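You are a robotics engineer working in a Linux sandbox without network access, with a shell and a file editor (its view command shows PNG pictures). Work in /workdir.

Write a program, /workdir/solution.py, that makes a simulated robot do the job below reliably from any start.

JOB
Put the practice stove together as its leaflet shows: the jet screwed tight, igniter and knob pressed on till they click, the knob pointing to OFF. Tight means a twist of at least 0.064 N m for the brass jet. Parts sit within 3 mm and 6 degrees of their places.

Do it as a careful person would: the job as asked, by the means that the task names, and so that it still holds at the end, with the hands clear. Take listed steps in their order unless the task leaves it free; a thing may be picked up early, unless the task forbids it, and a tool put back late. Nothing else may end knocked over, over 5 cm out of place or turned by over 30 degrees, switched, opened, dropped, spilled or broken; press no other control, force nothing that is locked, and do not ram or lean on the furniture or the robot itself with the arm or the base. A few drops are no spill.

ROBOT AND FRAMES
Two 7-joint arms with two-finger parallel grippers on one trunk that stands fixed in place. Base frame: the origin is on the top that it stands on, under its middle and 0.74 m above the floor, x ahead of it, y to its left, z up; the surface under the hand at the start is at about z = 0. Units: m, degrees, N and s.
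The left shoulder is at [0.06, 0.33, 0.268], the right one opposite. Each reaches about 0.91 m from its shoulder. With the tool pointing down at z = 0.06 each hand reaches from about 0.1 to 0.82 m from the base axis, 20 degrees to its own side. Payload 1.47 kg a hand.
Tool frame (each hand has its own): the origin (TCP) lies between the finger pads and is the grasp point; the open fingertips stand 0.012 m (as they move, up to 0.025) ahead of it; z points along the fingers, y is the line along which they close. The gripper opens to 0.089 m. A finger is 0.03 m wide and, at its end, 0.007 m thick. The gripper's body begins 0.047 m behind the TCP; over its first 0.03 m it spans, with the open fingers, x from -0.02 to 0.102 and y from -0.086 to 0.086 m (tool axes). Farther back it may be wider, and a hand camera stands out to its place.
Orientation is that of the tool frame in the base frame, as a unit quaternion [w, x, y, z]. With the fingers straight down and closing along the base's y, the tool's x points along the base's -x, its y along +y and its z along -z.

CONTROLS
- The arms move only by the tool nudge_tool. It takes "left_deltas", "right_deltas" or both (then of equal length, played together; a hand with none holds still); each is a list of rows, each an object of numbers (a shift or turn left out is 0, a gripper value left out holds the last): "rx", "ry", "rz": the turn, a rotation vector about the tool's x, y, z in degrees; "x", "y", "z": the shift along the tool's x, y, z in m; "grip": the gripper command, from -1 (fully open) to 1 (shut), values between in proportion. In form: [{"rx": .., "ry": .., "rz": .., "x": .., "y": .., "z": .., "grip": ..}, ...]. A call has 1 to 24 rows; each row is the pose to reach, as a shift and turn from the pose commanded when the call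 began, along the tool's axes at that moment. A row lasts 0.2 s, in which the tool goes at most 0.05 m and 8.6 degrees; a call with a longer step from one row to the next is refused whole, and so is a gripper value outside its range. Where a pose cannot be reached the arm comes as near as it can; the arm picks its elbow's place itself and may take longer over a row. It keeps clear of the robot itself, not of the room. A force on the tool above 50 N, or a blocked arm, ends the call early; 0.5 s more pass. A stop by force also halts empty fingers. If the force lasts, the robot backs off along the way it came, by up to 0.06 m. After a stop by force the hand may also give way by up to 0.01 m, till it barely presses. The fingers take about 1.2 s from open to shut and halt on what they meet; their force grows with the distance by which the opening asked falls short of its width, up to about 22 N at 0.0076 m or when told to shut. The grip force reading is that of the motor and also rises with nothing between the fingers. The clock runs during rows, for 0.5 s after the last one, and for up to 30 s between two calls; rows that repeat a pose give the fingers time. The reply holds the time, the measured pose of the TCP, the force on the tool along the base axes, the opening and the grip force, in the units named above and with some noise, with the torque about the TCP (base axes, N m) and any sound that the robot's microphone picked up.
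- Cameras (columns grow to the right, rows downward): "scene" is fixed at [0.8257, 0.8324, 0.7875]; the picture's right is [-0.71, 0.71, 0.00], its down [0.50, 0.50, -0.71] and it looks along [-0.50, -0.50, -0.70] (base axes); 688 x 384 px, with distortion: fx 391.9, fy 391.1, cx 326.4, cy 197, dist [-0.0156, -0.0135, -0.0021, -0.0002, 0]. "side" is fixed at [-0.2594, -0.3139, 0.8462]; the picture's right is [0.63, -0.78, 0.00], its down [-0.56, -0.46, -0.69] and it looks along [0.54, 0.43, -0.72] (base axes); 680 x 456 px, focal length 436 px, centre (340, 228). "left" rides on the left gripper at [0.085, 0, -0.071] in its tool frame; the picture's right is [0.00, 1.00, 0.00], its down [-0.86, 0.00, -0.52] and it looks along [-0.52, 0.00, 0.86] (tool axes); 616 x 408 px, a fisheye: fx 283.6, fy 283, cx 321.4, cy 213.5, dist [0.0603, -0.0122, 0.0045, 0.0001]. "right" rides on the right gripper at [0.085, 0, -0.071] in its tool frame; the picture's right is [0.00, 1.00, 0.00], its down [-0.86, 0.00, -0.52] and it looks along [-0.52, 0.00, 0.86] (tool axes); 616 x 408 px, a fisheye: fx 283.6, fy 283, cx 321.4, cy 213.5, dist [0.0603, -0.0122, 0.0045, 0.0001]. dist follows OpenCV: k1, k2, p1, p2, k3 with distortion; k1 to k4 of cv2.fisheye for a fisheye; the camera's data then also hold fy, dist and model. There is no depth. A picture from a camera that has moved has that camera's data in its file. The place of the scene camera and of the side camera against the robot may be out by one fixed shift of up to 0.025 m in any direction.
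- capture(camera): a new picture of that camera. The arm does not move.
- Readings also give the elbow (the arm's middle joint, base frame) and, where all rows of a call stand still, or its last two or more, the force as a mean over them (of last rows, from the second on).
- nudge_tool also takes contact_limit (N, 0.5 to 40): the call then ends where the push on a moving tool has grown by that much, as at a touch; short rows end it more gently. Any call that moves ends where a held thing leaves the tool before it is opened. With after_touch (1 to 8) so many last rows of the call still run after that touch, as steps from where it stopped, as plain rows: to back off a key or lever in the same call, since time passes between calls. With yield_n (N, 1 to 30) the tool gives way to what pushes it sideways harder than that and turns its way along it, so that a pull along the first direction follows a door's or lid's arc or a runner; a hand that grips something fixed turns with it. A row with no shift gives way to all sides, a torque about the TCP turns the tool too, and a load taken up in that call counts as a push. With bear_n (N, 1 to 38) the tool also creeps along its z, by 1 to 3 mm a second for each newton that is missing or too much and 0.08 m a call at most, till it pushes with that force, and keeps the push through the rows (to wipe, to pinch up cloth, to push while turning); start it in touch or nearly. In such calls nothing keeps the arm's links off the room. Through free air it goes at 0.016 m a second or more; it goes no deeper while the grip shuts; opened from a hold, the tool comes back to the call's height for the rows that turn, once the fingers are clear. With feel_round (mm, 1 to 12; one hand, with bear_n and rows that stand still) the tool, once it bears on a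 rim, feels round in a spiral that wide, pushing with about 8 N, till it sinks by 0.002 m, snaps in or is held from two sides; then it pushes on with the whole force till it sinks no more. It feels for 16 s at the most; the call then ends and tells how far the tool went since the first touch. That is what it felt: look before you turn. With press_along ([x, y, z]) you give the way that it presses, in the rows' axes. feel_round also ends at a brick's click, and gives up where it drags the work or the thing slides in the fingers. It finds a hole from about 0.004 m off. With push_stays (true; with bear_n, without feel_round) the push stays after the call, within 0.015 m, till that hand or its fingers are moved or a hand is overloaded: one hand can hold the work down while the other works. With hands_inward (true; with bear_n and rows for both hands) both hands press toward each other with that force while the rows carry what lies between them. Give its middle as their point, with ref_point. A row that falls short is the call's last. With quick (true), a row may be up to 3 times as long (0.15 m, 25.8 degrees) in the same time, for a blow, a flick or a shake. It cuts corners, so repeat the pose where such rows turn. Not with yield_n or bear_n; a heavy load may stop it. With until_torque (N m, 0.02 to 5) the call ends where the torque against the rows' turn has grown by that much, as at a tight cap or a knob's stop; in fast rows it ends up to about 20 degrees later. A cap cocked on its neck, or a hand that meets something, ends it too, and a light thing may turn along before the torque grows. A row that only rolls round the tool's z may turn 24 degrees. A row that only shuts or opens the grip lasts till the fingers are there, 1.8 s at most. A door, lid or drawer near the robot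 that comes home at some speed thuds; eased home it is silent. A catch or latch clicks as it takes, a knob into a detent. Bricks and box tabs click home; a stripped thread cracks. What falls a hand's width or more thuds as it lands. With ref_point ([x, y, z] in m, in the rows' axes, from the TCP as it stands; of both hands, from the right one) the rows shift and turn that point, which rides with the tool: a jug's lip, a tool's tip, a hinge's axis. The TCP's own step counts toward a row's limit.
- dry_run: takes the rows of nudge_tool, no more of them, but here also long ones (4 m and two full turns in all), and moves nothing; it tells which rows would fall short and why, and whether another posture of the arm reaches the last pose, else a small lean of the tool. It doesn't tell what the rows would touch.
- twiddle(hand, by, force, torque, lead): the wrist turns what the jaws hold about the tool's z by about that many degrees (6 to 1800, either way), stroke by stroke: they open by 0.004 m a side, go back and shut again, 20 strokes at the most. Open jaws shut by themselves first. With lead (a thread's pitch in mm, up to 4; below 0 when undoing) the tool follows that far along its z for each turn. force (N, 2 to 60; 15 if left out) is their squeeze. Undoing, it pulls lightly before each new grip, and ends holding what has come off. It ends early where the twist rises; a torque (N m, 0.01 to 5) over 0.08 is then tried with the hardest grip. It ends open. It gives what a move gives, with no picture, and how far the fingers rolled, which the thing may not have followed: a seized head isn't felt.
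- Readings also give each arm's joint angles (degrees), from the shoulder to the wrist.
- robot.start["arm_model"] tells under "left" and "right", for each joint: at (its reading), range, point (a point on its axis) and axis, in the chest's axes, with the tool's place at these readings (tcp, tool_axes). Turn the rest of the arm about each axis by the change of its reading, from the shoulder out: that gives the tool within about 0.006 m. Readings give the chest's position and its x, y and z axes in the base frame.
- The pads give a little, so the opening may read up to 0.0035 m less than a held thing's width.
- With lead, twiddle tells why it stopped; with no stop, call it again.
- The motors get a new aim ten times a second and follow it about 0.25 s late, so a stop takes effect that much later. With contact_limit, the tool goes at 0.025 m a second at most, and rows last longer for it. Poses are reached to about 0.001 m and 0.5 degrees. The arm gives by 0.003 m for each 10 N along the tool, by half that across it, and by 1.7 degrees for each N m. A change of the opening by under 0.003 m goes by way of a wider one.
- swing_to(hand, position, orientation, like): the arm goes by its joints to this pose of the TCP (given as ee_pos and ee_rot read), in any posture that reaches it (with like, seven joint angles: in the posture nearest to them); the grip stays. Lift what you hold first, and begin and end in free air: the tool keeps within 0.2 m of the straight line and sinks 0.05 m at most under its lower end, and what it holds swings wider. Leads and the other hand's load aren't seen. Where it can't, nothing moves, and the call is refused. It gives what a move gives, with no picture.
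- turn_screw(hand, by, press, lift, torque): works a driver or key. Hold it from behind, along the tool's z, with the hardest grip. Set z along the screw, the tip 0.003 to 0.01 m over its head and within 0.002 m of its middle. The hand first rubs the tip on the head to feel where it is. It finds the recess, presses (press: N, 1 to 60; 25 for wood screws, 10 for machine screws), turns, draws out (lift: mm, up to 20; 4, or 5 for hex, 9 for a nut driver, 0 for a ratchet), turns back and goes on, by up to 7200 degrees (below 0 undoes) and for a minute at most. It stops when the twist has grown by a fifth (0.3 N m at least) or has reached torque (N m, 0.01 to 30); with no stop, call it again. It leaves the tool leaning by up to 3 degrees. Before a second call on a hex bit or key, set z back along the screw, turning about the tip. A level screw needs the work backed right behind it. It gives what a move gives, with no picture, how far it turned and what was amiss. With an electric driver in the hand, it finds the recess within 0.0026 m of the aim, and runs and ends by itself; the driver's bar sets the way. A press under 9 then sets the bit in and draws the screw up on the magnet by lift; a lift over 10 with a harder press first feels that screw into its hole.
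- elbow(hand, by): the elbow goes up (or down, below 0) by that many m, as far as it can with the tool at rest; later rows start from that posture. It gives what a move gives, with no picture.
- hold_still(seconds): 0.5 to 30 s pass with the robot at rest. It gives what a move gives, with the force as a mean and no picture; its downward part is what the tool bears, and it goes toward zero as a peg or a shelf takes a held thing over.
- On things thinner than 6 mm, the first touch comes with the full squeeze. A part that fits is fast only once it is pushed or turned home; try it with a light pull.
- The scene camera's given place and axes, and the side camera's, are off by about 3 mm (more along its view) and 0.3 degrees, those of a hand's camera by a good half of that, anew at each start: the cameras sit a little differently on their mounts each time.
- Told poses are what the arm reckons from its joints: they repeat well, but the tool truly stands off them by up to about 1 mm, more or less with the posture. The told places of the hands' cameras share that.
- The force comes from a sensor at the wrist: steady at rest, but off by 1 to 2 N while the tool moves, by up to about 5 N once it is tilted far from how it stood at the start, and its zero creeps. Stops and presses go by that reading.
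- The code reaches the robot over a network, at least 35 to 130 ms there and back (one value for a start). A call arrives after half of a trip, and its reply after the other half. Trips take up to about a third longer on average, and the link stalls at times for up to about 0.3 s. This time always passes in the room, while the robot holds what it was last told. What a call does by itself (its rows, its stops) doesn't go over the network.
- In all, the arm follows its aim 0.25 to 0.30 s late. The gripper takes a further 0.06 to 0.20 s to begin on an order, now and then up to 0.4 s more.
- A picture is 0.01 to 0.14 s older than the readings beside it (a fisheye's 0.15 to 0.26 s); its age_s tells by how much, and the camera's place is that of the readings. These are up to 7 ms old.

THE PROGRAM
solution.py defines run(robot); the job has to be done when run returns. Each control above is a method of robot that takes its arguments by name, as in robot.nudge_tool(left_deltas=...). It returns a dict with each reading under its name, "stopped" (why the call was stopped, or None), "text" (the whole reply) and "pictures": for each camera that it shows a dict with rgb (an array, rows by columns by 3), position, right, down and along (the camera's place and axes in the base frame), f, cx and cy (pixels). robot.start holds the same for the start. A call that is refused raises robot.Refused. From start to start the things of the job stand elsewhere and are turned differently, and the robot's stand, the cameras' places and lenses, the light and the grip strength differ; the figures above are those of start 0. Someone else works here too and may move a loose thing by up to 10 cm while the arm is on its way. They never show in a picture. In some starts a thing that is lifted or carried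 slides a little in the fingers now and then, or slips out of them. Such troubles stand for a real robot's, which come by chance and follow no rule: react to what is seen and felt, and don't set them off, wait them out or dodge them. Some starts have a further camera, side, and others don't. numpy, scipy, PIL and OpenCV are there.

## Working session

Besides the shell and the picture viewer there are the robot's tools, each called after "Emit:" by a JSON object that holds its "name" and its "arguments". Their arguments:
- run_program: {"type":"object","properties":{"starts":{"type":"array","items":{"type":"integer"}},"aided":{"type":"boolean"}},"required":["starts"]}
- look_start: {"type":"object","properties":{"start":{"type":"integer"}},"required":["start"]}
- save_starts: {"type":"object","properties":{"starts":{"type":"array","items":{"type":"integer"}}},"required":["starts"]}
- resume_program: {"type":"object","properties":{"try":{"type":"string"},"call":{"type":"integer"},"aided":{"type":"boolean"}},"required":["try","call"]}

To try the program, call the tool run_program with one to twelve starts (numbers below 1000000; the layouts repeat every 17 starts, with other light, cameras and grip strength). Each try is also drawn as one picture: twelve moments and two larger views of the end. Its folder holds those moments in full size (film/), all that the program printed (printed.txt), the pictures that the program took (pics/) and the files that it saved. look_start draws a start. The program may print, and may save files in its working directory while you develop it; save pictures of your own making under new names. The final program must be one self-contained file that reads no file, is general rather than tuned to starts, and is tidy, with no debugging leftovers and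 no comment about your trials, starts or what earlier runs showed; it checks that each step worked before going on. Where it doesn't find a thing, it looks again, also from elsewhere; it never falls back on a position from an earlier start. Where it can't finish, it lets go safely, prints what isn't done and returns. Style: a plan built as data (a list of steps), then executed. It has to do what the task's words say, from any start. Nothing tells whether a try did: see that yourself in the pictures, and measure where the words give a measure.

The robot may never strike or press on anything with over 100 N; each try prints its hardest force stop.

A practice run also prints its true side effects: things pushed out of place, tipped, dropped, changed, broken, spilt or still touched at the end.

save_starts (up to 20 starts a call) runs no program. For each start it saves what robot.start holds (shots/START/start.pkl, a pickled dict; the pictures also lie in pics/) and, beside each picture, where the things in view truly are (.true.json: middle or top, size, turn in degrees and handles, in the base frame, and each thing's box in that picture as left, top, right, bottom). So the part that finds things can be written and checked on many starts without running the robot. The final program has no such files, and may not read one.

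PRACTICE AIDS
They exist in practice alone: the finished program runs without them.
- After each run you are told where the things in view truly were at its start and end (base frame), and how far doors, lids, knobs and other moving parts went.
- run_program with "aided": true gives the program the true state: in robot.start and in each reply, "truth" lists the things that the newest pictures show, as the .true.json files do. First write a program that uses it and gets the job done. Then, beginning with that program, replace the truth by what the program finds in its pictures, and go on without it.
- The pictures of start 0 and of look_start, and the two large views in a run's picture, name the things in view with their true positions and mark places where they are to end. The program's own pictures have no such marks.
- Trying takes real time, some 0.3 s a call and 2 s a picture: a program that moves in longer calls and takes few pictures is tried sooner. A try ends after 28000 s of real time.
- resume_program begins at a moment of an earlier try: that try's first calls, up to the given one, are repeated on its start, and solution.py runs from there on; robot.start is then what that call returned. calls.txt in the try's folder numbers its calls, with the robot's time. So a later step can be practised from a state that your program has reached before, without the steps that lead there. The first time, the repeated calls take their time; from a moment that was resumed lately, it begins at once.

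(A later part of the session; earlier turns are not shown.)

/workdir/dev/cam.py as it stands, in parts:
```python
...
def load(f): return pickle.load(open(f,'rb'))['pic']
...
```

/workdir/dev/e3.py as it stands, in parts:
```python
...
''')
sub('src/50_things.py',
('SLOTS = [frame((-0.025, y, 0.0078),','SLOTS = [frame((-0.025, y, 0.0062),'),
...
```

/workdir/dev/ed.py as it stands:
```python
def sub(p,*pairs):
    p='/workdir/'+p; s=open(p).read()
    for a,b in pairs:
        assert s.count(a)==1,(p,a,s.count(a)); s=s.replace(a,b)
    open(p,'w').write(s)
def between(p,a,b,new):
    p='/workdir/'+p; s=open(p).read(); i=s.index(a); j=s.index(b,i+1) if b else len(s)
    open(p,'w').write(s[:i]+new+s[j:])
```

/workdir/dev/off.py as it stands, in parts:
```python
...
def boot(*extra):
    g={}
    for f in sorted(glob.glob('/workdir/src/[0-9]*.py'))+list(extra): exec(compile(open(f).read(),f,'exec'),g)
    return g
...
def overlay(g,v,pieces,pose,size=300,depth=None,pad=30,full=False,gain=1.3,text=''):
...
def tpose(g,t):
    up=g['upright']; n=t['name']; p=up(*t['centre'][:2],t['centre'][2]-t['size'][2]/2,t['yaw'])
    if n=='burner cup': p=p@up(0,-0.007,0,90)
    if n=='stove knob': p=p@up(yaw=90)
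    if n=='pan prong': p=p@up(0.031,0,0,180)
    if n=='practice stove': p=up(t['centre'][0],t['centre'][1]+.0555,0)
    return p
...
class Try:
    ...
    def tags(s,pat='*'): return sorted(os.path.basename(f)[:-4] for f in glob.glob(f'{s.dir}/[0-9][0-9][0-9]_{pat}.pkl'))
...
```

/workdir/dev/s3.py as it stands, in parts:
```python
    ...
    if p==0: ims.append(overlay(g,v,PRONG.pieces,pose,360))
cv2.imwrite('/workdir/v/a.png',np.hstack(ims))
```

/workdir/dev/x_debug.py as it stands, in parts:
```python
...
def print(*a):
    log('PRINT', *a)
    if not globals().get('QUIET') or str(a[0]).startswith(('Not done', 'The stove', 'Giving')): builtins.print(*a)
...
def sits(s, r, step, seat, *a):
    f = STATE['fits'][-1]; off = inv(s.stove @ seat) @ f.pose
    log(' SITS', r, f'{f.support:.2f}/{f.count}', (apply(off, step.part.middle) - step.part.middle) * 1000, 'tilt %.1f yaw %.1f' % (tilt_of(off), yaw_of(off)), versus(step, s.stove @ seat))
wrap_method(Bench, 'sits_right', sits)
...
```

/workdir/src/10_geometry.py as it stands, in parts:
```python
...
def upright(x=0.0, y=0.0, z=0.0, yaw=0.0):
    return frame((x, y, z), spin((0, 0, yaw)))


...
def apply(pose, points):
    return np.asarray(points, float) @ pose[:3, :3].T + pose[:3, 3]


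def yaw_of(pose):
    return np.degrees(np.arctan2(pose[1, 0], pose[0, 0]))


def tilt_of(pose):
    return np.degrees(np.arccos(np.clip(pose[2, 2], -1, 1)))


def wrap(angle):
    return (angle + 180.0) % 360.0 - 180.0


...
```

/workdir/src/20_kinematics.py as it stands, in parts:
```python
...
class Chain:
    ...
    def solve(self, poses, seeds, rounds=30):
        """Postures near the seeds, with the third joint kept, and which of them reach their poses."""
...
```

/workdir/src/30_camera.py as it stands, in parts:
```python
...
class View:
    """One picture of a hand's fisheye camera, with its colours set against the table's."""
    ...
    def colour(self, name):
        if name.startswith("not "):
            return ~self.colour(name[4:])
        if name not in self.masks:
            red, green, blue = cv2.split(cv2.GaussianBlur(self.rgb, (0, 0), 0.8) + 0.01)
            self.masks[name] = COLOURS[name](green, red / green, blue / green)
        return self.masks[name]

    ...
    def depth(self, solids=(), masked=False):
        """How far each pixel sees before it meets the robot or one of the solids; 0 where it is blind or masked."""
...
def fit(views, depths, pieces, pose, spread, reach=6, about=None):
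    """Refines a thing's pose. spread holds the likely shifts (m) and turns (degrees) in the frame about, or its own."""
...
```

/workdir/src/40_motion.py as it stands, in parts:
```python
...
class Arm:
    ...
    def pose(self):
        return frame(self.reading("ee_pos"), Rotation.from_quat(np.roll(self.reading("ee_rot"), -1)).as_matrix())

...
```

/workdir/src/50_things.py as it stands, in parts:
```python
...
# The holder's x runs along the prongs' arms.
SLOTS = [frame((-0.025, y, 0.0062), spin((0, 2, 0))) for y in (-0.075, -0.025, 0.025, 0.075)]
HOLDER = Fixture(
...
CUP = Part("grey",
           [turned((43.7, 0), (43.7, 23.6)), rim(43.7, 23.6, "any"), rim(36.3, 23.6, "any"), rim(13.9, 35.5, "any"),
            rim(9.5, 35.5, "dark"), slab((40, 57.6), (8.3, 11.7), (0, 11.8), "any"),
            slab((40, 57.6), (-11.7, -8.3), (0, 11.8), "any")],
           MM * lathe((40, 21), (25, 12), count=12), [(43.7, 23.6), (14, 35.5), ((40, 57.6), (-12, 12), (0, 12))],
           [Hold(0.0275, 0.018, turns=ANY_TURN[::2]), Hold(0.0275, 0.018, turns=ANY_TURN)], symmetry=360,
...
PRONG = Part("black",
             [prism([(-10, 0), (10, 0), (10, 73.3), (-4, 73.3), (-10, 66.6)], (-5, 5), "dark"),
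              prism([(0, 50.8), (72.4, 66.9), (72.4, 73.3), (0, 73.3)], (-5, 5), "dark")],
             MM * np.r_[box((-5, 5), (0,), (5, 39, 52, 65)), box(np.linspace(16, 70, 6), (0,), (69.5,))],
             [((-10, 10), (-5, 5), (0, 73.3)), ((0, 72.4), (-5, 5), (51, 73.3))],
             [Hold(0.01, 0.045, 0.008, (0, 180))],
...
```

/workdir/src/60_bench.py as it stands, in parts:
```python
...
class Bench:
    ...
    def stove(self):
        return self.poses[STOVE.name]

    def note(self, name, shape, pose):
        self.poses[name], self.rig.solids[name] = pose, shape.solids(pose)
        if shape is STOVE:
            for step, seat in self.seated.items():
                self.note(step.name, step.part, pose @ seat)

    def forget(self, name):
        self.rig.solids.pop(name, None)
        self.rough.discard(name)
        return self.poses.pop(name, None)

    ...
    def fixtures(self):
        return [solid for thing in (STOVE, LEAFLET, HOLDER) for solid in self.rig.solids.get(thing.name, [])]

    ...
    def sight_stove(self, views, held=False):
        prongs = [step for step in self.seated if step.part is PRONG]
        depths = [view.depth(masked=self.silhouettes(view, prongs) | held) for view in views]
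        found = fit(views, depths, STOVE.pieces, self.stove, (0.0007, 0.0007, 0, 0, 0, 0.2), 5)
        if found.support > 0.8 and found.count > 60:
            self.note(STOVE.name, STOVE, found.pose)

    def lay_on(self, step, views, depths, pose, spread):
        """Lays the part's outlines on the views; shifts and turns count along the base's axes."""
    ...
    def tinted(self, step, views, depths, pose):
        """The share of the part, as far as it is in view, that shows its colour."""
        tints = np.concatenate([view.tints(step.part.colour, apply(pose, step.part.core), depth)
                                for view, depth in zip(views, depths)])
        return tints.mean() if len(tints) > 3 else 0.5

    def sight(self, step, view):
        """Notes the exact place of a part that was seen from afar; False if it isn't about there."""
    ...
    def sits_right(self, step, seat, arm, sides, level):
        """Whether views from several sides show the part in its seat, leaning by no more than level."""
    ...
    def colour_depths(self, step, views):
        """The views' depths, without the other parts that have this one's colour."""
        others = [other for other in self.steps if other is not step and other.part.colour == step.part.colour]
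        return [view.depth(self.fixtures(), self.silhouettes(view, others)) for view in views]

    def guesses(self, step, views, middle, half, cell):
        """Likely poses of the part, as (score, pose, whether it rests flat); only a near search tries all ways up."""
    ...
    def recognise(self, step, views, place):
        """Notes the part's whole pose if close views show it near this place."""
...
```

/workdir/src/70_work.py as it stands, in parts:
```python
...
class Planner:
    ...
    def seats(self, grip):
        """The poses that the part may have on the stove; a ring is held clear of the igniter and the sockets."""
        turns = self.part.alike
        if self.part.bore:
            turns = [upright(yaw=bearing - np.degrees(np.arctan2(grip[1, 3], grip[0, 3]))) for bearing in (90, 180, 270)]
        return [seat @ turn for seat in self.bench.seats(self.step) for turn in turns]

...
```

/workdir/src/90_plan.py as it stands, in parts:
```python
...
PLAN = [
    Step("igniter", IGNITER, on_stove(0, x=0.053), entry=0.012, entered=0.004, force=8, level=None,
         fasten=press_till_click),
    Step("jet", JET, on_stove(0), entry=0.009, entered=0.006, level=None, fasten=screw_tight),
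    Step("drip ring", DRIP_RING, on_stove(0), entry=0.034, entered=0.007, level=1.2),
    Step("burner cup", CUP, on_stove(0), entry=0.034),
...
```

```bash
cd /workdir/dev; cat > r1.py <<'E'
# replay the survey of a stored try
from off import *
import resource
g=boot(); globals().update(g); np.set_printoptions(precision=1,suppress=True,linewidth=200)
TN={'igniter':'spark igniter','jet':'brass jet','flame ring':'brass flame ring','crown':'brass crown','knob':'stove knob'}
def raw(t,tag):
    d=pickle.load(open(f'{t.dir}/{tag}.pkl','rb')); t.rig.now.update(d['r']); pic=dict(d['pic']); pic['rgb']=cv2.imdecode(pic['rgb'],1)
    arm=[a for a in t.rig.arms if a.name==d['arm']][0]
    v=View(pic,arm); v.raw=pic['rgb']; v.r=d['r']; v.tag=tag; return v
def versus(t,step,pose,truth=None):
    n=TN.get(step.name,step.name.rstrip(' 1234')); c=[x for x in (truth or t.rig.now['truth']) if x['name']==n]; at=apply(pose,step.part.middle)
    if not c: return 'no truth'
    x=min(c,key=lambda x:norm(np.array(x['centre'])-at))
    return f"{(np.array(x['centre'])-at)*1000} tilt {x['tilt']}/{tilt_of(pose):.0f}"+(f" yaw {wrap(yaw_of(tpose(g,x))-yaw_of(pose)):.1f}" if step.part.symmetry else '')
def survey(run):
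    t=Try(g,run); b=t.bench
    over=t.tags('survey_look_over'); rnd=t.tags('survey_look_round')
    t.rig.call=lambda *a,**k: None
    b.look_over=lambda l:[raw(t,x) for x in over]
    def lr(target,distance,count,arm=None): return [raw(t,rnd.pop(0)) for _ in range(count)]
    b.look_round=lr
    t0=time.time(); b.survey(); t.t=time.time()-t0
    return t
if __name__=='__main__':
  for run in sys.argv[1:]:
    t=survey(run); b=t.bench
    print(run,'%.0fs'%t.t,resource.getrusage(0).ru_maxrss//1000,'MB',b.stove[:2,3]*1000,[ (s.name, versus(t,s,b.poses[s.name],t.robot.start['truth'])[:17] if s.name in b.poses else None) for s in PLAN if s.part is not PRONG],list(b.doubts))
E
export OMP_NUM_THREADS=1; (python3 r1.py 018_start38 018_start39 018_start40 018_start41 > /tmp/a.txt 2>&1 &  python3 r1.py 018_start42 018_start43 018_start44 018_start45 > /tmp/b.txt 2>&1; wait); cat /tmp/a.txt /tmp/b.txt
```

```text
018_start38 13s 391 MB [320.6 130.4] [('igniter', '[-1.  0.  0.] til'), ('jet', '[ 1. -1.  0.] til'), ('drip ring', '[-1.  -2.   0.4] '), ('burner cup', '[-4.  -5.   0.2] '), ('flame ring', '[ 1.  -2.   0.4] '), ('flame ring cover', '[ 0.  -1.   1.1] '), ('crown', '[-1. -1.  0.] til'), ('crown cap', '[ 0.  -0.   0.5] '), ('knob', '[-3.   2.   0.6] ')] ['burner cup', 'knob']
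018_start39 13s 393 MB [319.5 129.8] [('igniter', '[-0.  2.  0.] til'), ('jet', '[-0.  1.  0.] til'), ('drip ring', '[2.  0.  0.4] til'), ('burner cup', '[-4.9  6.   0.2] '), ('flame ring', '[ 2.  -0.   0.4] '), ('flame ring cover', '[1.  0.  1.1] til'), ('crown', '[-1. -1.  0.] til'), ('crown cap', '[1.  1.  0.5] til'), ('knob', '[ 1.  -1.   0.6] ')] ['burner cup', 'knob']
018_start40 11s 393 MB [319.6 130.3] [('igniter', '[ 1. -0.  0.] til'), ('jet', '[ 0. -2.  0.] til'), ('drip ring', '[ 0.  -2.   0.4] '), ('burner cup', '[-7.   5.   0.2] '), ('flame ring', '[-0.  -0.   0.4] '), ('flame ring cover', '[ 1.  -1.   1.1] '), ('crown', '[-2.  0.  0.] til'), ('crown cap', '[1.  1.  0.5] til'), ('knob', '[-2.   0.   0.6] ')] ['burner cup', 'knob']
018_start41 11s 394 MB [320.1  29.8] [('igniter', '[1. 1. 0.] tilt 0'), ('jet', '[-2. -1.  0.] til'), ('drip ring', '[-0.  -1.   0.4] '), ('burner cup', '[-13.9  -0.    0.'), ('flame ring', '[1.  1.  0.4] til'), ('flame ring cover', '[ 0.  -0.   1.1] '), ('crown', '[-0.  0.  0.] til'), ('crown cap', '[ 0.  -1.   0.5] '), ('knob', '[-0.   0.   0.6] ')] ['burner cup', 'knob']
018_start42 13s 391 MB [269.1  79.2] [('igniter', '[ 2. -0.  0.] til'), ('jet', '[ 0. -1.  0.] til'), ('drip ring', '[-0.   1.   0.4] '), ('burner cup', '[-3.9  5.   0.2] '), ('flame ring', '[-1.   1.   0.4] '), ('flame ring cover', '[-0.  -0.   1.1] '), ('crown', '[ 1. -0.  0.] til'), ('crown cap', '[-0.   1.   0.5] '), ('knob', '[-1.   1.   0.6] ')] ['burner cup', 'knob']
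018_start43 12s 392 MB [320.1 130.4] [('igniter', '[-1. -1.  0.] til'), ('jet', '[1. 2. 0.] tilt 0'), ('drip ring', '[ 2.  -1.   0.4] '), ('burner cup', '[-4.   5.   0.2] '), ('flame ring', '[-0.   0.   0.4] '), ('flame ring cover', '[1.  0.  1.1] til'), ('crown', '[1. 0. 0.] tilt 0'), ('crown cap', '[2.  1.  0.5] til'), ('knob', '[-2.   2.   0.6] ')] ['burner cup', 'knob']
018_start44 12s 393 MB [319.1  30.1] [('igniter', '[3. 2. 0.] tilt 0'), ('jet', '[2. 1. 0.] tilt 0'), ('drip ring', '[ 0.  -1.   0.4] '), ('burner cup', '[ 0.1 -1.   0.2] '), ('flame ring', '[-1.   2.   0.4] '), ('flame ring cover', '[ 2.  -2.   1.1] '), ('crown', '[ 3. -0.  0.] til'), ('crown cap', '[ 1.  -1.   0.5] '), ('knob', '[ 2.  -1.   0.6] ')] ['burner cup', 'knob']
018_start45 11s 393 MB [320.4 230.7] [('igniter', '[ 1. -1.  0.] til'), ('jet', '[0. 1. 0.] tilt 0'), ('drip ring', '[ 1.  -3.   0.4] '), ('burner cup', '[-13.9  -1.    0.'), ('flame ring', '[ 1.  -0.   0.4] '), ('flame ring cover', '[-2.   0.   1.1] '), ('crown', '[ 0. -1.  0.] til'), ('crown cap', '[ 0.  -2.   0.5] '), ('knob', '[-2.  -1.   0.6] ')] ['burner cup', 'knob']
```

```bash
cd /workdir/dev; cat > r2.py <<'E'
# replay recognise / sight / sits_right on stored views
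from r1 import *
import re
mode=sys.argv[1]
for run in sys.argv[2:]:
    t=survey(run); b=t.bench; tags=t.tags(); groups=[]
    for tag in tags:
        n,name,fn=re.match(r'(\d+)_([^_]*)_(.*)',tag).groups()
        if name=='survey': continue
        if groups and groups[-1][:2]==[name,fn]: groups[-1][2].append(tag)
        else: groups.append([name,fn,[tag]])
    first=set(); brought=set()
    for name,fn,T in groups:
        st=t.steps[name.replace('-',' ')]
        for other in PLAN[:PLAN.index(st)]:
            if other not in b.seated:
                seat=other.seats[PLAN.index(other)-8] if other.part is PRONG else other.seats[0]
                b.seated[other]=seat; b.note(other.name,other.part,b.stove@seat)
        t0=time.time()
        if fn=='pick' and name not in first:
            first.add(name)
            if 's' in mode and st.name in b.poses:
                v=raw(t,T[0]); r=b.sight(st,v); print(run[4:],T[0],'sight',r,versus(t,st,b.poses[st.name]))
        if fn=='bring': brought.add(name)
        if fn=='look_round':
            V=[raw(t,x) for x in T]
            if len(V)==2 and 'i' in mode and st.level:
                b.look_round=lambda *a: V; F=[]; old=g['fit']
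                def ff(*a,**k): F.append(old(*a,**k)); return F[-1]
                g['fit']=ff
                seat=st.seats[PLAN.index(st)-8] if st.part is PRONG else st.seats[0]
                r=b.sits_right(st,seat,None,2,st.level); g['fit']=old; f=F[-1]; off=inv(b.stove@seat)@f.pose
                print(run[4:],T[0],'SITS',r,f'{f.support:.2f}/{f.count}',(apply(off,st.part.middle)-st.part.middle)*1000,'tilt %.1f yaw %.1f'%(tilt_of(off),yaw_of(off)),'tint %.2f'%b.tinted(st,V,[v.depth(b.fixtures()) for v in V],f.pose),'|',versus(t,st,b.stove@seat))
            if 'r' in mode and (len(V)==3 or 'R' in mode):
                n=TN.get(st.name,st.name.rstrip(' 1234')); c=[x for x in t.rig.now['truth'] if x['name']==n]
                aim=apply(V[0].pose,(0,0,.19))
                if not c: print(run[4:],T[0],'no truth'); continue
                x=min(c,key=lambda x:norm(np.array(x['centre'])-aim)); place=np.array(x['centre'])+(.005,-.005,0)
                if norm(place-aim)>.1: print(run[4:],T[0],'far'); continue
                was=b.forget(st.name); r=b.recognise(st,V,place)
                print(run[4:],T[0],'RECOG',r,'%.0fs'%(time.time()-t0),np.array(x['centre'])*1000,versus(t,st,b.poses[st.name]) if r else x['tilt'],flush=True)
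E
export OMP_NUM_THREADS=1; (python3 r2.py sir 018_start38 018_start39  > /tmp/a.txt 2>&1 &  python3 r2.py sir 018_start44 018_start43 > /tmp/b.txt 2>&1; wait); cat /tmp/a.txt /tmp/b.txt | cut -c6-170
```

```text
38 017_igniter_pick sight True [ 0.3 -0.5  0. ] tilt 0/0
38 033_jet_pick sight True [-0.4 -1.1  0. ] tilt 0/0 yaw 119.6
38 043_drip-ring_pick sight True [-0.4 -0.6  0.4] tilt 0/0
38 047_drip-ring_look_round SITS True 0.71/1785 [-0.6  0.1  0.9] tilt 0.2 yaw 0.0 tint 1.00 | [-1.7 -0.2  0.4] tilt 0/0
38 049_burner-cup_pick sight True [-1.  -1.2  0.2] tilt 0/0 yaw 0.1
38 052_burner-cup_look_round far
38 059_burner-cup_look_round SITS True 0.70/912 [ 0.3 -0.  -0.3] tilt 0.3 yaw 1.2 tint 1.00 | [-13.7   1.7   0.3] tilt 0/0 yaw 160.9
38 061_flame-ring_pick sight True [-0.6 -0.7  0.4] tilt 0/0
38 064_flame-ring_look_round far
38 069_flame-ring_look_round far
38 076_flame-ring_look_round SITS True 0.83/606 [-0.7  0.7  0.2] tilt 0.1 yaw 0.0 tint 0.98 | [-1.6 -0.3  0.4] tilt 0/0
38 078_flame-ring-cover_pick sight True [ 0.2 -0.7  1.1] tilt 0/0
38 082_flame-ring-cover_look_round SITS True 0.87/579 [ 0.2 -0.1  0.3] tilt 0.3 yaw -0.0 tint 1.00 | [-0.6 -0.3  1.2] tilt 0/0
38 084_crown_pick sight True [-1.1 -0.1  0. ] tilt 0/0
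38 088_crown_look_round SITS True 0.83/428 [-0.6 -0.7 -0.9] tilt 0.8 yaw 0.0 tint 0.85 | [-0.2 -1.1  0. ] tilt 0/0
38 090_crown-cap_pick sight True [-0.4 -0.4  0.5] tilt 0/0
38 094_crown-cap_look_round SITS True 0.54/167 [-0.9  0.4 -0.2] tilt 1.0 yaw -0.0 tint 1.00 | [-1.4  1.   0.5] tilt 0/0
38 096_pan-prong-1_pick sight True [ 0.5 -0.6  2.3] tilt 1/2 yaw 0.1
38 100_pan-prong-1_look_round SITS True 0.77/237 [ 0.9 -0.1 -0.2] tilt 1.0 yaw -0.2 tint 1.00 | [-0.3 -0.3  0.4] tilt 1/0 yaw -0.1
38 102_pan-prong-2_pick sight True [ 0.5 -0.4  2.3] tilt 2/2 yaw 0.3
38 104_pan-prong-2_look_round RECOG True 2s [ 543. -262.   44.] [-1.   0.4  0.6] tilt 2/2 yaw 0.4
38 121_pan-prong-2_look_round far
38 138_pan-prong-2_look_round far
38 155_pan-prong-2_look_round far
38 160_pan-prong-2_look_round far
38 177_pan-prong-2_look_round far
38 182_pan-prong-2_look_round far
38 199_pan-prong-3_pick sight True [ 0.  -0.1  2.3] tilt 2/2 yaw -0.6
38 203_pan-prong-3_look_round SITS True 0.67/286 [ 0.3 -0.3 -0.3] tilt 0.9 yaw -0.1 tint 1.00 | [-0.1 -0.1  0.4] tilt 1/0 yaw -0.1
38 205_pan-prong-4_pick sight True [ 0.4 -0.3  2.3] tilt 2/2 yaw 0.3
38 209_pan-prong-4_look_round SITS True 0.71/272 [ 0.5 -0.4 -0.1] tilt 0.8 yaw -0.1 tint 1.00 | [-0.5  0.2  0.4] tilt 0/0 yaw -0.1
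38 211_knob_pick sight True [-0.9 -0.4  0.6] tilt 0/0 yaw -0.1
38 215_knob_look_round SITS True 0.80/252 [ 0.3  0.3 -0. ] tilt 1.0 yaw 2.0 tint 0.96 | [-0.5  0.2  0.5] tilt 0/0 yaw -0.1
39 017_igniter_pick sight True [-0.4  0.4  0. ] tilt 0/0
39 023_jet_pick sight True [0.2 0.  0. ] tilt 0/0 yaw -115.5
39 029_drip-ring_pick sight True [ 0.7 -0.5  0.4] tilt 0/0
39 033_drip-ring_look_round SITS True 0.75/1721 [-0.3  0.1 -0.2] tilt 0.5 yaw -0.0 tint 1.00 | [0.4 0.2 0.4] tilt 0/0
39 035_burner-cup_pick sight True [1.3 0.2 0.2] tilt 0/0 yaw 0.4
39 039_burner-cup_look_round SITS True 0.68/896 [0.1 0.1 0.1] tilt 0.1 yaw -0.4 tint 1.00 | [0.8 0.2 0.3] tilt 0/0 yaw -0.2
39 041_flame-ring_pick sight True [0.9 0.4 0.4] tilt 0/0
39 045_flame-ring_look_round SITS True 0.80/592 [ 1.1 -0.9 -0.2] tilt 0.1 yaw -0.0 tint 0.88 | [ 1.5 -0.8  0.4] tilt 0/0
39 047_flame-ring-cover_pick sight True [1.  0.6 1.1] tilt 0/0
39 051_flame-ring-cover_look_round SITS True 0.89/567 [0.1 0.4 0.5] tilt 0.4 yaw -0.0 tint 1.00 | [0.4 0.3 1.2] tilt 0/0
39 053_crown_pick sight True [0.2 0.3 0. ] tilt 0/0
39 057_crown_look_round SITS True 0.78/426 [-0.1 -0.8 -1. ] tilt 0.4 yaw 0.0 tint 0.97 | [ 0.5 -0.7  0. ] tilt 0/0
39 059_crown-cap_pick sight True [0.1 0.4 0.5] tilt 0/0
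39 063_crown-cap_look_round SITS True 0.48/169 [-0.4  0.1  0.3] tilt 0.4 yaw -0.0 tint 1.00 | [0.2 0.2 0.5] tilt 0/0
39 065_pan-prong-1_pick sight True [1.1 0.2 2.3] tilt 1/2 yaw -0.3
39 069_pan-prong-1_look_round SITS True 0.74/238 [ 0.4  0.4 -0.4] tilt 0.4 yaw -0.1 tint 1.00 | [-0.1 -0.1  0.3] tilt 0/0 yaw 0.0
39 071_pan-prong-2_pick sight True [1.4 0.  2.3] tilt 2/2 yaw -0.1
39 075_pan-prong-2_look_round SITS True 0.66/290 [ 0.2 -0.3 -0.8] tilt 0.5 yaw -0.0 tint 1.00 | [ 0.3 -0.   0.3] tilt 0/0 yaw 0.1
39 077_pan-prong-3_pick sight True [ 1.5 -0.1  2.3] tilt 2/2 yaw 0.0
39 081_pan-prong-3_look_round SITS False 0.73/279 [ 0.6 -2.  -2.1] tilt 3.7 yaw 0.0 tint 1.00 | [ 1.3  0.1 -0.7] tilt 3/0 yaw 0.1
39 083_pan-prong-4_pick sight True [5.8 0.5 2.3] tilt 2/2 yaw 0.1
39 087_pan-prong-4_look_round SITS True 0.65/271 [ 1.5  0.5 -1.1] tilt 2.6 yaw -0.2 tint 1.00 | [ 0.3  0.1 -0.7] tilt 3/0 yaw -0.1
39 089_knob_pick sight True [1.  0.3 0.6] tilt 0/0 yaw 0.2
39 097_knob_look_round SITS True 0.84/245 [-0.  -0.5  0.2] tilt 1.4 yaw 3.0 tint 0.96 | [0.3 0.1 0.5] tilt 0/0 yaw 0.9
44 017_igniter_pick sight True [0.8 1.2 0. ] tilt 0/0
44 023_jet_pick sight False [-23. -80.   0.] tilt 0/0 yaw -168.0
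44 024_jet_look_round far
44 033_drip-ring_pick sight True [ 1.1 -0.3  0.4] tilt 0/0
44 037_drip-ring_look_round SITS False 0.68/1780 [-0.5 -1.4  2.2] tilt 2.0 yaw -0.0 tint 1.00 | [ 0.8 -2.2  3.4] tilt 2/0
44 039_burner-cup_pick sight True [0.7 0.4 0.2] tilt 0/0 yaw 0.1
44 043_burner-cup_look_round SITS True 0.71/897 [-0.2  0.3 -0.2] tilt 0.3 yaw 0.4 tint 1.00 | [1.  0.3 0.3] tilt 0/0 yaw 1.1
44 045_flame-ring_pick sight True [0.1 1.4 0.4] tilt 0/0
44 049_flame-ring_look_round SITS True 0.79/597 [-0.5 -1.  -0.3] tilt 0.2 yaw -0.0 tint 0.92 | [ 0.1 -1.2  0.4] tilt 0/0
44 051_flame-ring-cover_pick sight True [ 1.1 -0.   1.1] tilt 0/0
44 055_flame-ring-cover_look_round SITS True 0.92/572 [-1.1 -0.8  0.4] tilt 0.3 yaw -0.0 tint 1.00 | [-0.  -0.7  1.1] tilt 0/0
44 057_crown_pick sight True [1.  0.3 0. ] tilt 0/0
44 061_crown_look_round SITS True 0.75/431 [-0.6  0.1 -0.7] tilt 1.7 yaw -0.0 tint 1.00 | [-0.1  0.2  0. ] tilt 0/0
44 063_crown-cap_pick sight True [0.5 0.1 0.5] tilt 0/0
44 067_crown-cap_look_round SITS True 0.50/167 [-0.4 -0.2 -0.4] tilt 0.2 yaw -0.0 tint 1.00 | [0.8 0.3 0.5] tilt 0/0
44 069_pan-prong-1_pick sight True [ 1.1 -0.2  2.3] tilt 1/2 yaw 0.2
43 017_igniter_pick sight True [0.  0.2 0. ] tilt 0/0
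43 023_jet_pick sight True [ 0.1 -0.5 -0. ] tilt 0/0 yaw -120.7
43 029_drip-ring_pick sight True [ 1.1 -1.1  0.4] tilt 0/0
```

```bash
cd /workdir/dev; python3 - <<'E'
from ed import *
sub('src/50_things.py',("(-0.025, y, 0.0062)","(-0.025, y, 0.008)"))
sub('dev/r2.py',("aim=apply(V[0].pose,(0,0,.19))","A=[np.eye(3)-np.outer(v.pose[:3,2],v.pose[:3,2]) for v in V]; aim=np.linalg.solve(sum(A),sum(a@v.pose[:3,3] for a,v in zip(A,V)))"))
E
cat > r3.py <<'E'
from r1 import *
ims=[]
for run in sys.argv[1:]:
    t=survey(run); b=t.bench; st=PLAN[3]
    V=[raw(t,x) for x in t.tags('burner-cup_look_round')[-2:]]; b.sight_stove(V); D=[v.depth(b.fixtures()) for v in V]
    f=b.lay_on(st,V,D,b.stove@st.seats[0],(.002,.002,.002,3,3,3))
    out=[]
    for yaw in range(0,360,20):
        ff=fit(V,D,[replace(CUP.pieces[0])]+CUP.pieces[-2:],f.pose@upright(yaw=yaw),(0,0,0,0,0,5)); out.append(ff.support)
    print(run,np.round(out,2).tolist())
    ims+=[overlay(g,v,CUP.pieces,f.pose,size=400,depth=d) for v,d in zip(V,D)]
cv2.imwrite('/workdir/v/a.png',np.vstack([np.hstack(ims[i:i+4]) for i in range(0,len(ims),4)]))
E
export OMP_NUM_THREADS=1; (python3 r2.py r 018_start38 018_start44 018_start37 018_start36 018_start35 018_start34 > /tmp/a.txt 2>&1 &  python3 r3.py 018_start38 018_start39 018_start40 018_start41 > /tmp/b.txt 2>&1; wait); cat /tmp/a.txt /tmp/b.txt | cut -c6-170
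```

```text
38 052_burner-cup_look_round RECOG False 2s [330. 318.  18.] 0
38 064_flame-ring_look_round RECOG True 1s [312. 465.   9.] [-0.8 -0.7  0.4] tilt 0/0
38 069_flame-ring_look_round RECOG True 1s [268. 393.   9.] [-0.2 -0.4  0.4] tilt 0/0
38 104_pan-prong-2_look_round RECOG True 2s [ 543. -262.   44.] [-1.   0.5  0.6] tilt 2/2 yaw 0.4
38 121_pan-prong-2_look_round far
38 138_pan-prong-2_look_round far
38 155_pan-prong-2_look_round far
38 160_pan-prong-2_look_round far
38 177_pan-prong-2_look_round far
38 182_pan-prong-2_look_round far
44 024_jet_look_round RECOG True 2s [328. 251.   8.] [0.9 1.4 0. ] tilt 0/0 yaw 119.7
tart38 [0.22, 0.26, 0.2, 0.39, 0.38, 0.21, 0.23, 0.37, 0.48, 0.28, 0.21, 0.2, 0.21, 0.14, 0.1, 0.17, 0.23, 0.22]
tart39 [0.56, 0.26, 0.1, 0.12, 0.12, 0.12, 0.18, 0.18, 0.26, 0.13, 0.36, 0.37, 0.29, 0.33, 0.14, 0.19, 0.21, 0.24]
tart40 [0.65, 0.3, 0.29, 0.19, 0.19, 0.19, 0.27, 0.19, 0.25, 0.28, 0.26, 0.29, 0.3, 0.31, 0.29, 0.31, 0.31, 0.3]
tart41 [0.74, 0.38, 0.32, 0.41, 0.29, 0.23, 0.24, 0.21, 0.26, 0.26, 0.24, 0.25, 0.17, 0.2, 0.27, 0.23, 0.32, 0.45]
```

View /workdir/v/a.png

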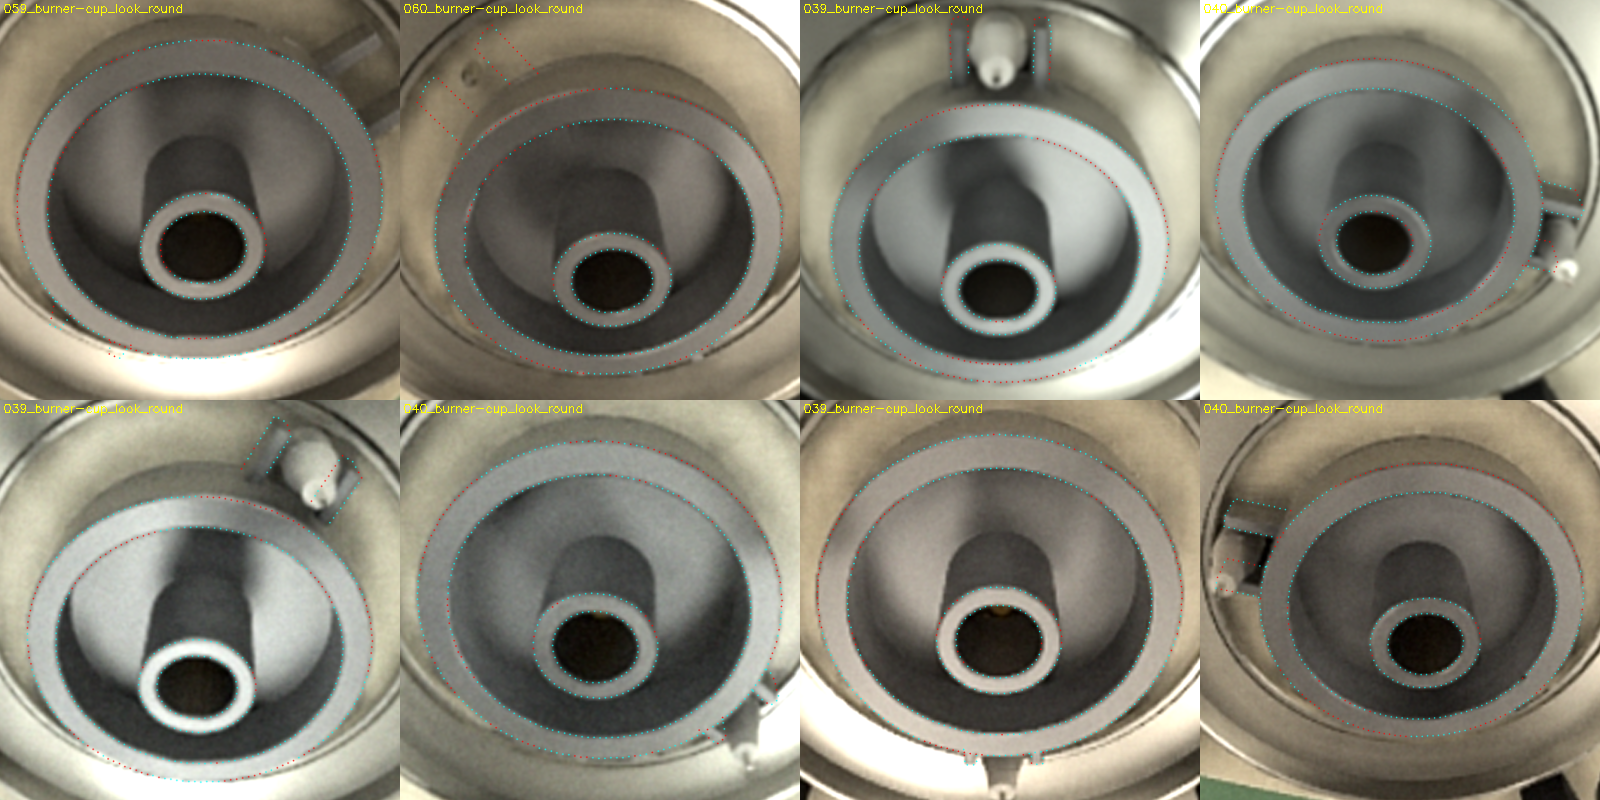

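```bash
cd /workdir/dev; cat > r4.py <<'E'
from r1 import *
run,n0,cnt,name=sys.argv[1],int(sys.argv[2]),int(sys.argv[3]),sys.argv[4]
t=survey(run); b=t.bench; st=t.steps[name]
for other in PLAN[:PLAN.index(st)]:
    seat=other.seats[PLAN.index(other)-8] if other.part is PRONG else other.seats[0]
    b.seated[other]=seat; b.note(other.name,other.part,b.stove@seat)
V=[raw(t,x) for x in t.tags() if n0<=int(x[:3])<n0+cnt]
n=TN.get(st.name,st.name.rstrip(' 1234')); x=[x for x in t.rig.now['truth'] if x['name']==n][0]; place=np.array(x['centre']); print(x['centre'],x['tilt'],yaw_of(tpose(g,x)))
b.forget(st.name); part=st.part
G=b.guesses(st,V,place[:2],np.full(2,part.radius+.045),min(.001+part.radius/50,.003)); D=[v.depth(b.fixtures()) for v in V]
for s,p,flat in G[:8]:
    f=b.lay_on(st,V,D,p,(.003,.003,0,0,0,6) if flat else (.003,.003,.003,6,6,6))
    print('%.2f'%s,flat,versus(t,st,p),'->%.2f/%d tint %.2f'%(f.support,f.count,b.tinted(st,V,D,f.pose)),versus(t,st,f.pose))
P=tpose(g,x)
ims=[overlay(g,v,part.pieces,P,size=500,depth=d) for v,d in zip(V,D)]
ms=[cv2.resize(cv2.cvtColor((v.colour(part.colour)*155+100*(d==0)).astype(np.uint8),cv2.COLOR_GRAY2BGR),(500,331)) for v,d in zip(V,b.colour_depths(st,V))]
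cv2.imwrite('/workdir/v/a.png',np.vstack([np.hstack(ims),np.hstack(ms)]))
E
export OMP_NUM_THREADS=1; python3 r4.py 018_start38 52 3 "burner cup"
```

```text
[0.33, 0.318, 0.018] 0 -138.00000000000003
0.91 False [  48.6  -73.5 -180.8] tilt 0/99 yaw -152.5 ->0.14/397 tint 0.94 [  50.2  -73.9 -183.1] tilt 0/96 yaw -150.3
0.90 False [  60.4  -58.4 -174. ] tilt 0/66 yaw 9.0 ->0.06/284 tint 0.93 [  59.6  -58.2 -174.3] tilt 0/64 yaw 7.0
0.88 False [  52.6  -71.9 -173.5] tilt 0/92 yaw 44.6 ->0.16/441 tint 0.97 [  52.2  -72.5 -173.5] tilt 0/87 yaw 45.4
0.87 False [ -55.8   -4.8 -188.4] tilt 0/38 yaw -120.1 ->0.27/350 tint 0.76 [ -51.5   -0.2 -184.9] tilt 0/35 yaw -122.9
0.87 False [  47.4  -65.9 -185.3] tilt 0/73 yaw 58.9 ->0.07/234 tint 0.93 [  45.7  -64.  -185.2] tilt 0/69 yaw 63.2
0.86 False [  65.8  -70.7 -176.3] tilt 0/91 yaw 54.3 ->0.20/456 tint 0.94 [  61.9  -68.7 -174.9] tilt 0/89 yaw 50.0
0.86 False [  36.9  -70.1 -189.1] tilt 0/110 yaw 175.6 ->0.15/394 tint 0.92 [  37.4  -70.2 -186.3] tilt 0/111 yaw 173.5
0.84 False [ -50.5  -11.7 -189.8] tilt 0/32 yaw 109.4 ->0.31/318 tint 0.96 [ -50.6  -12.5 -189.7] tilt 0/32 yaw 108.5
```

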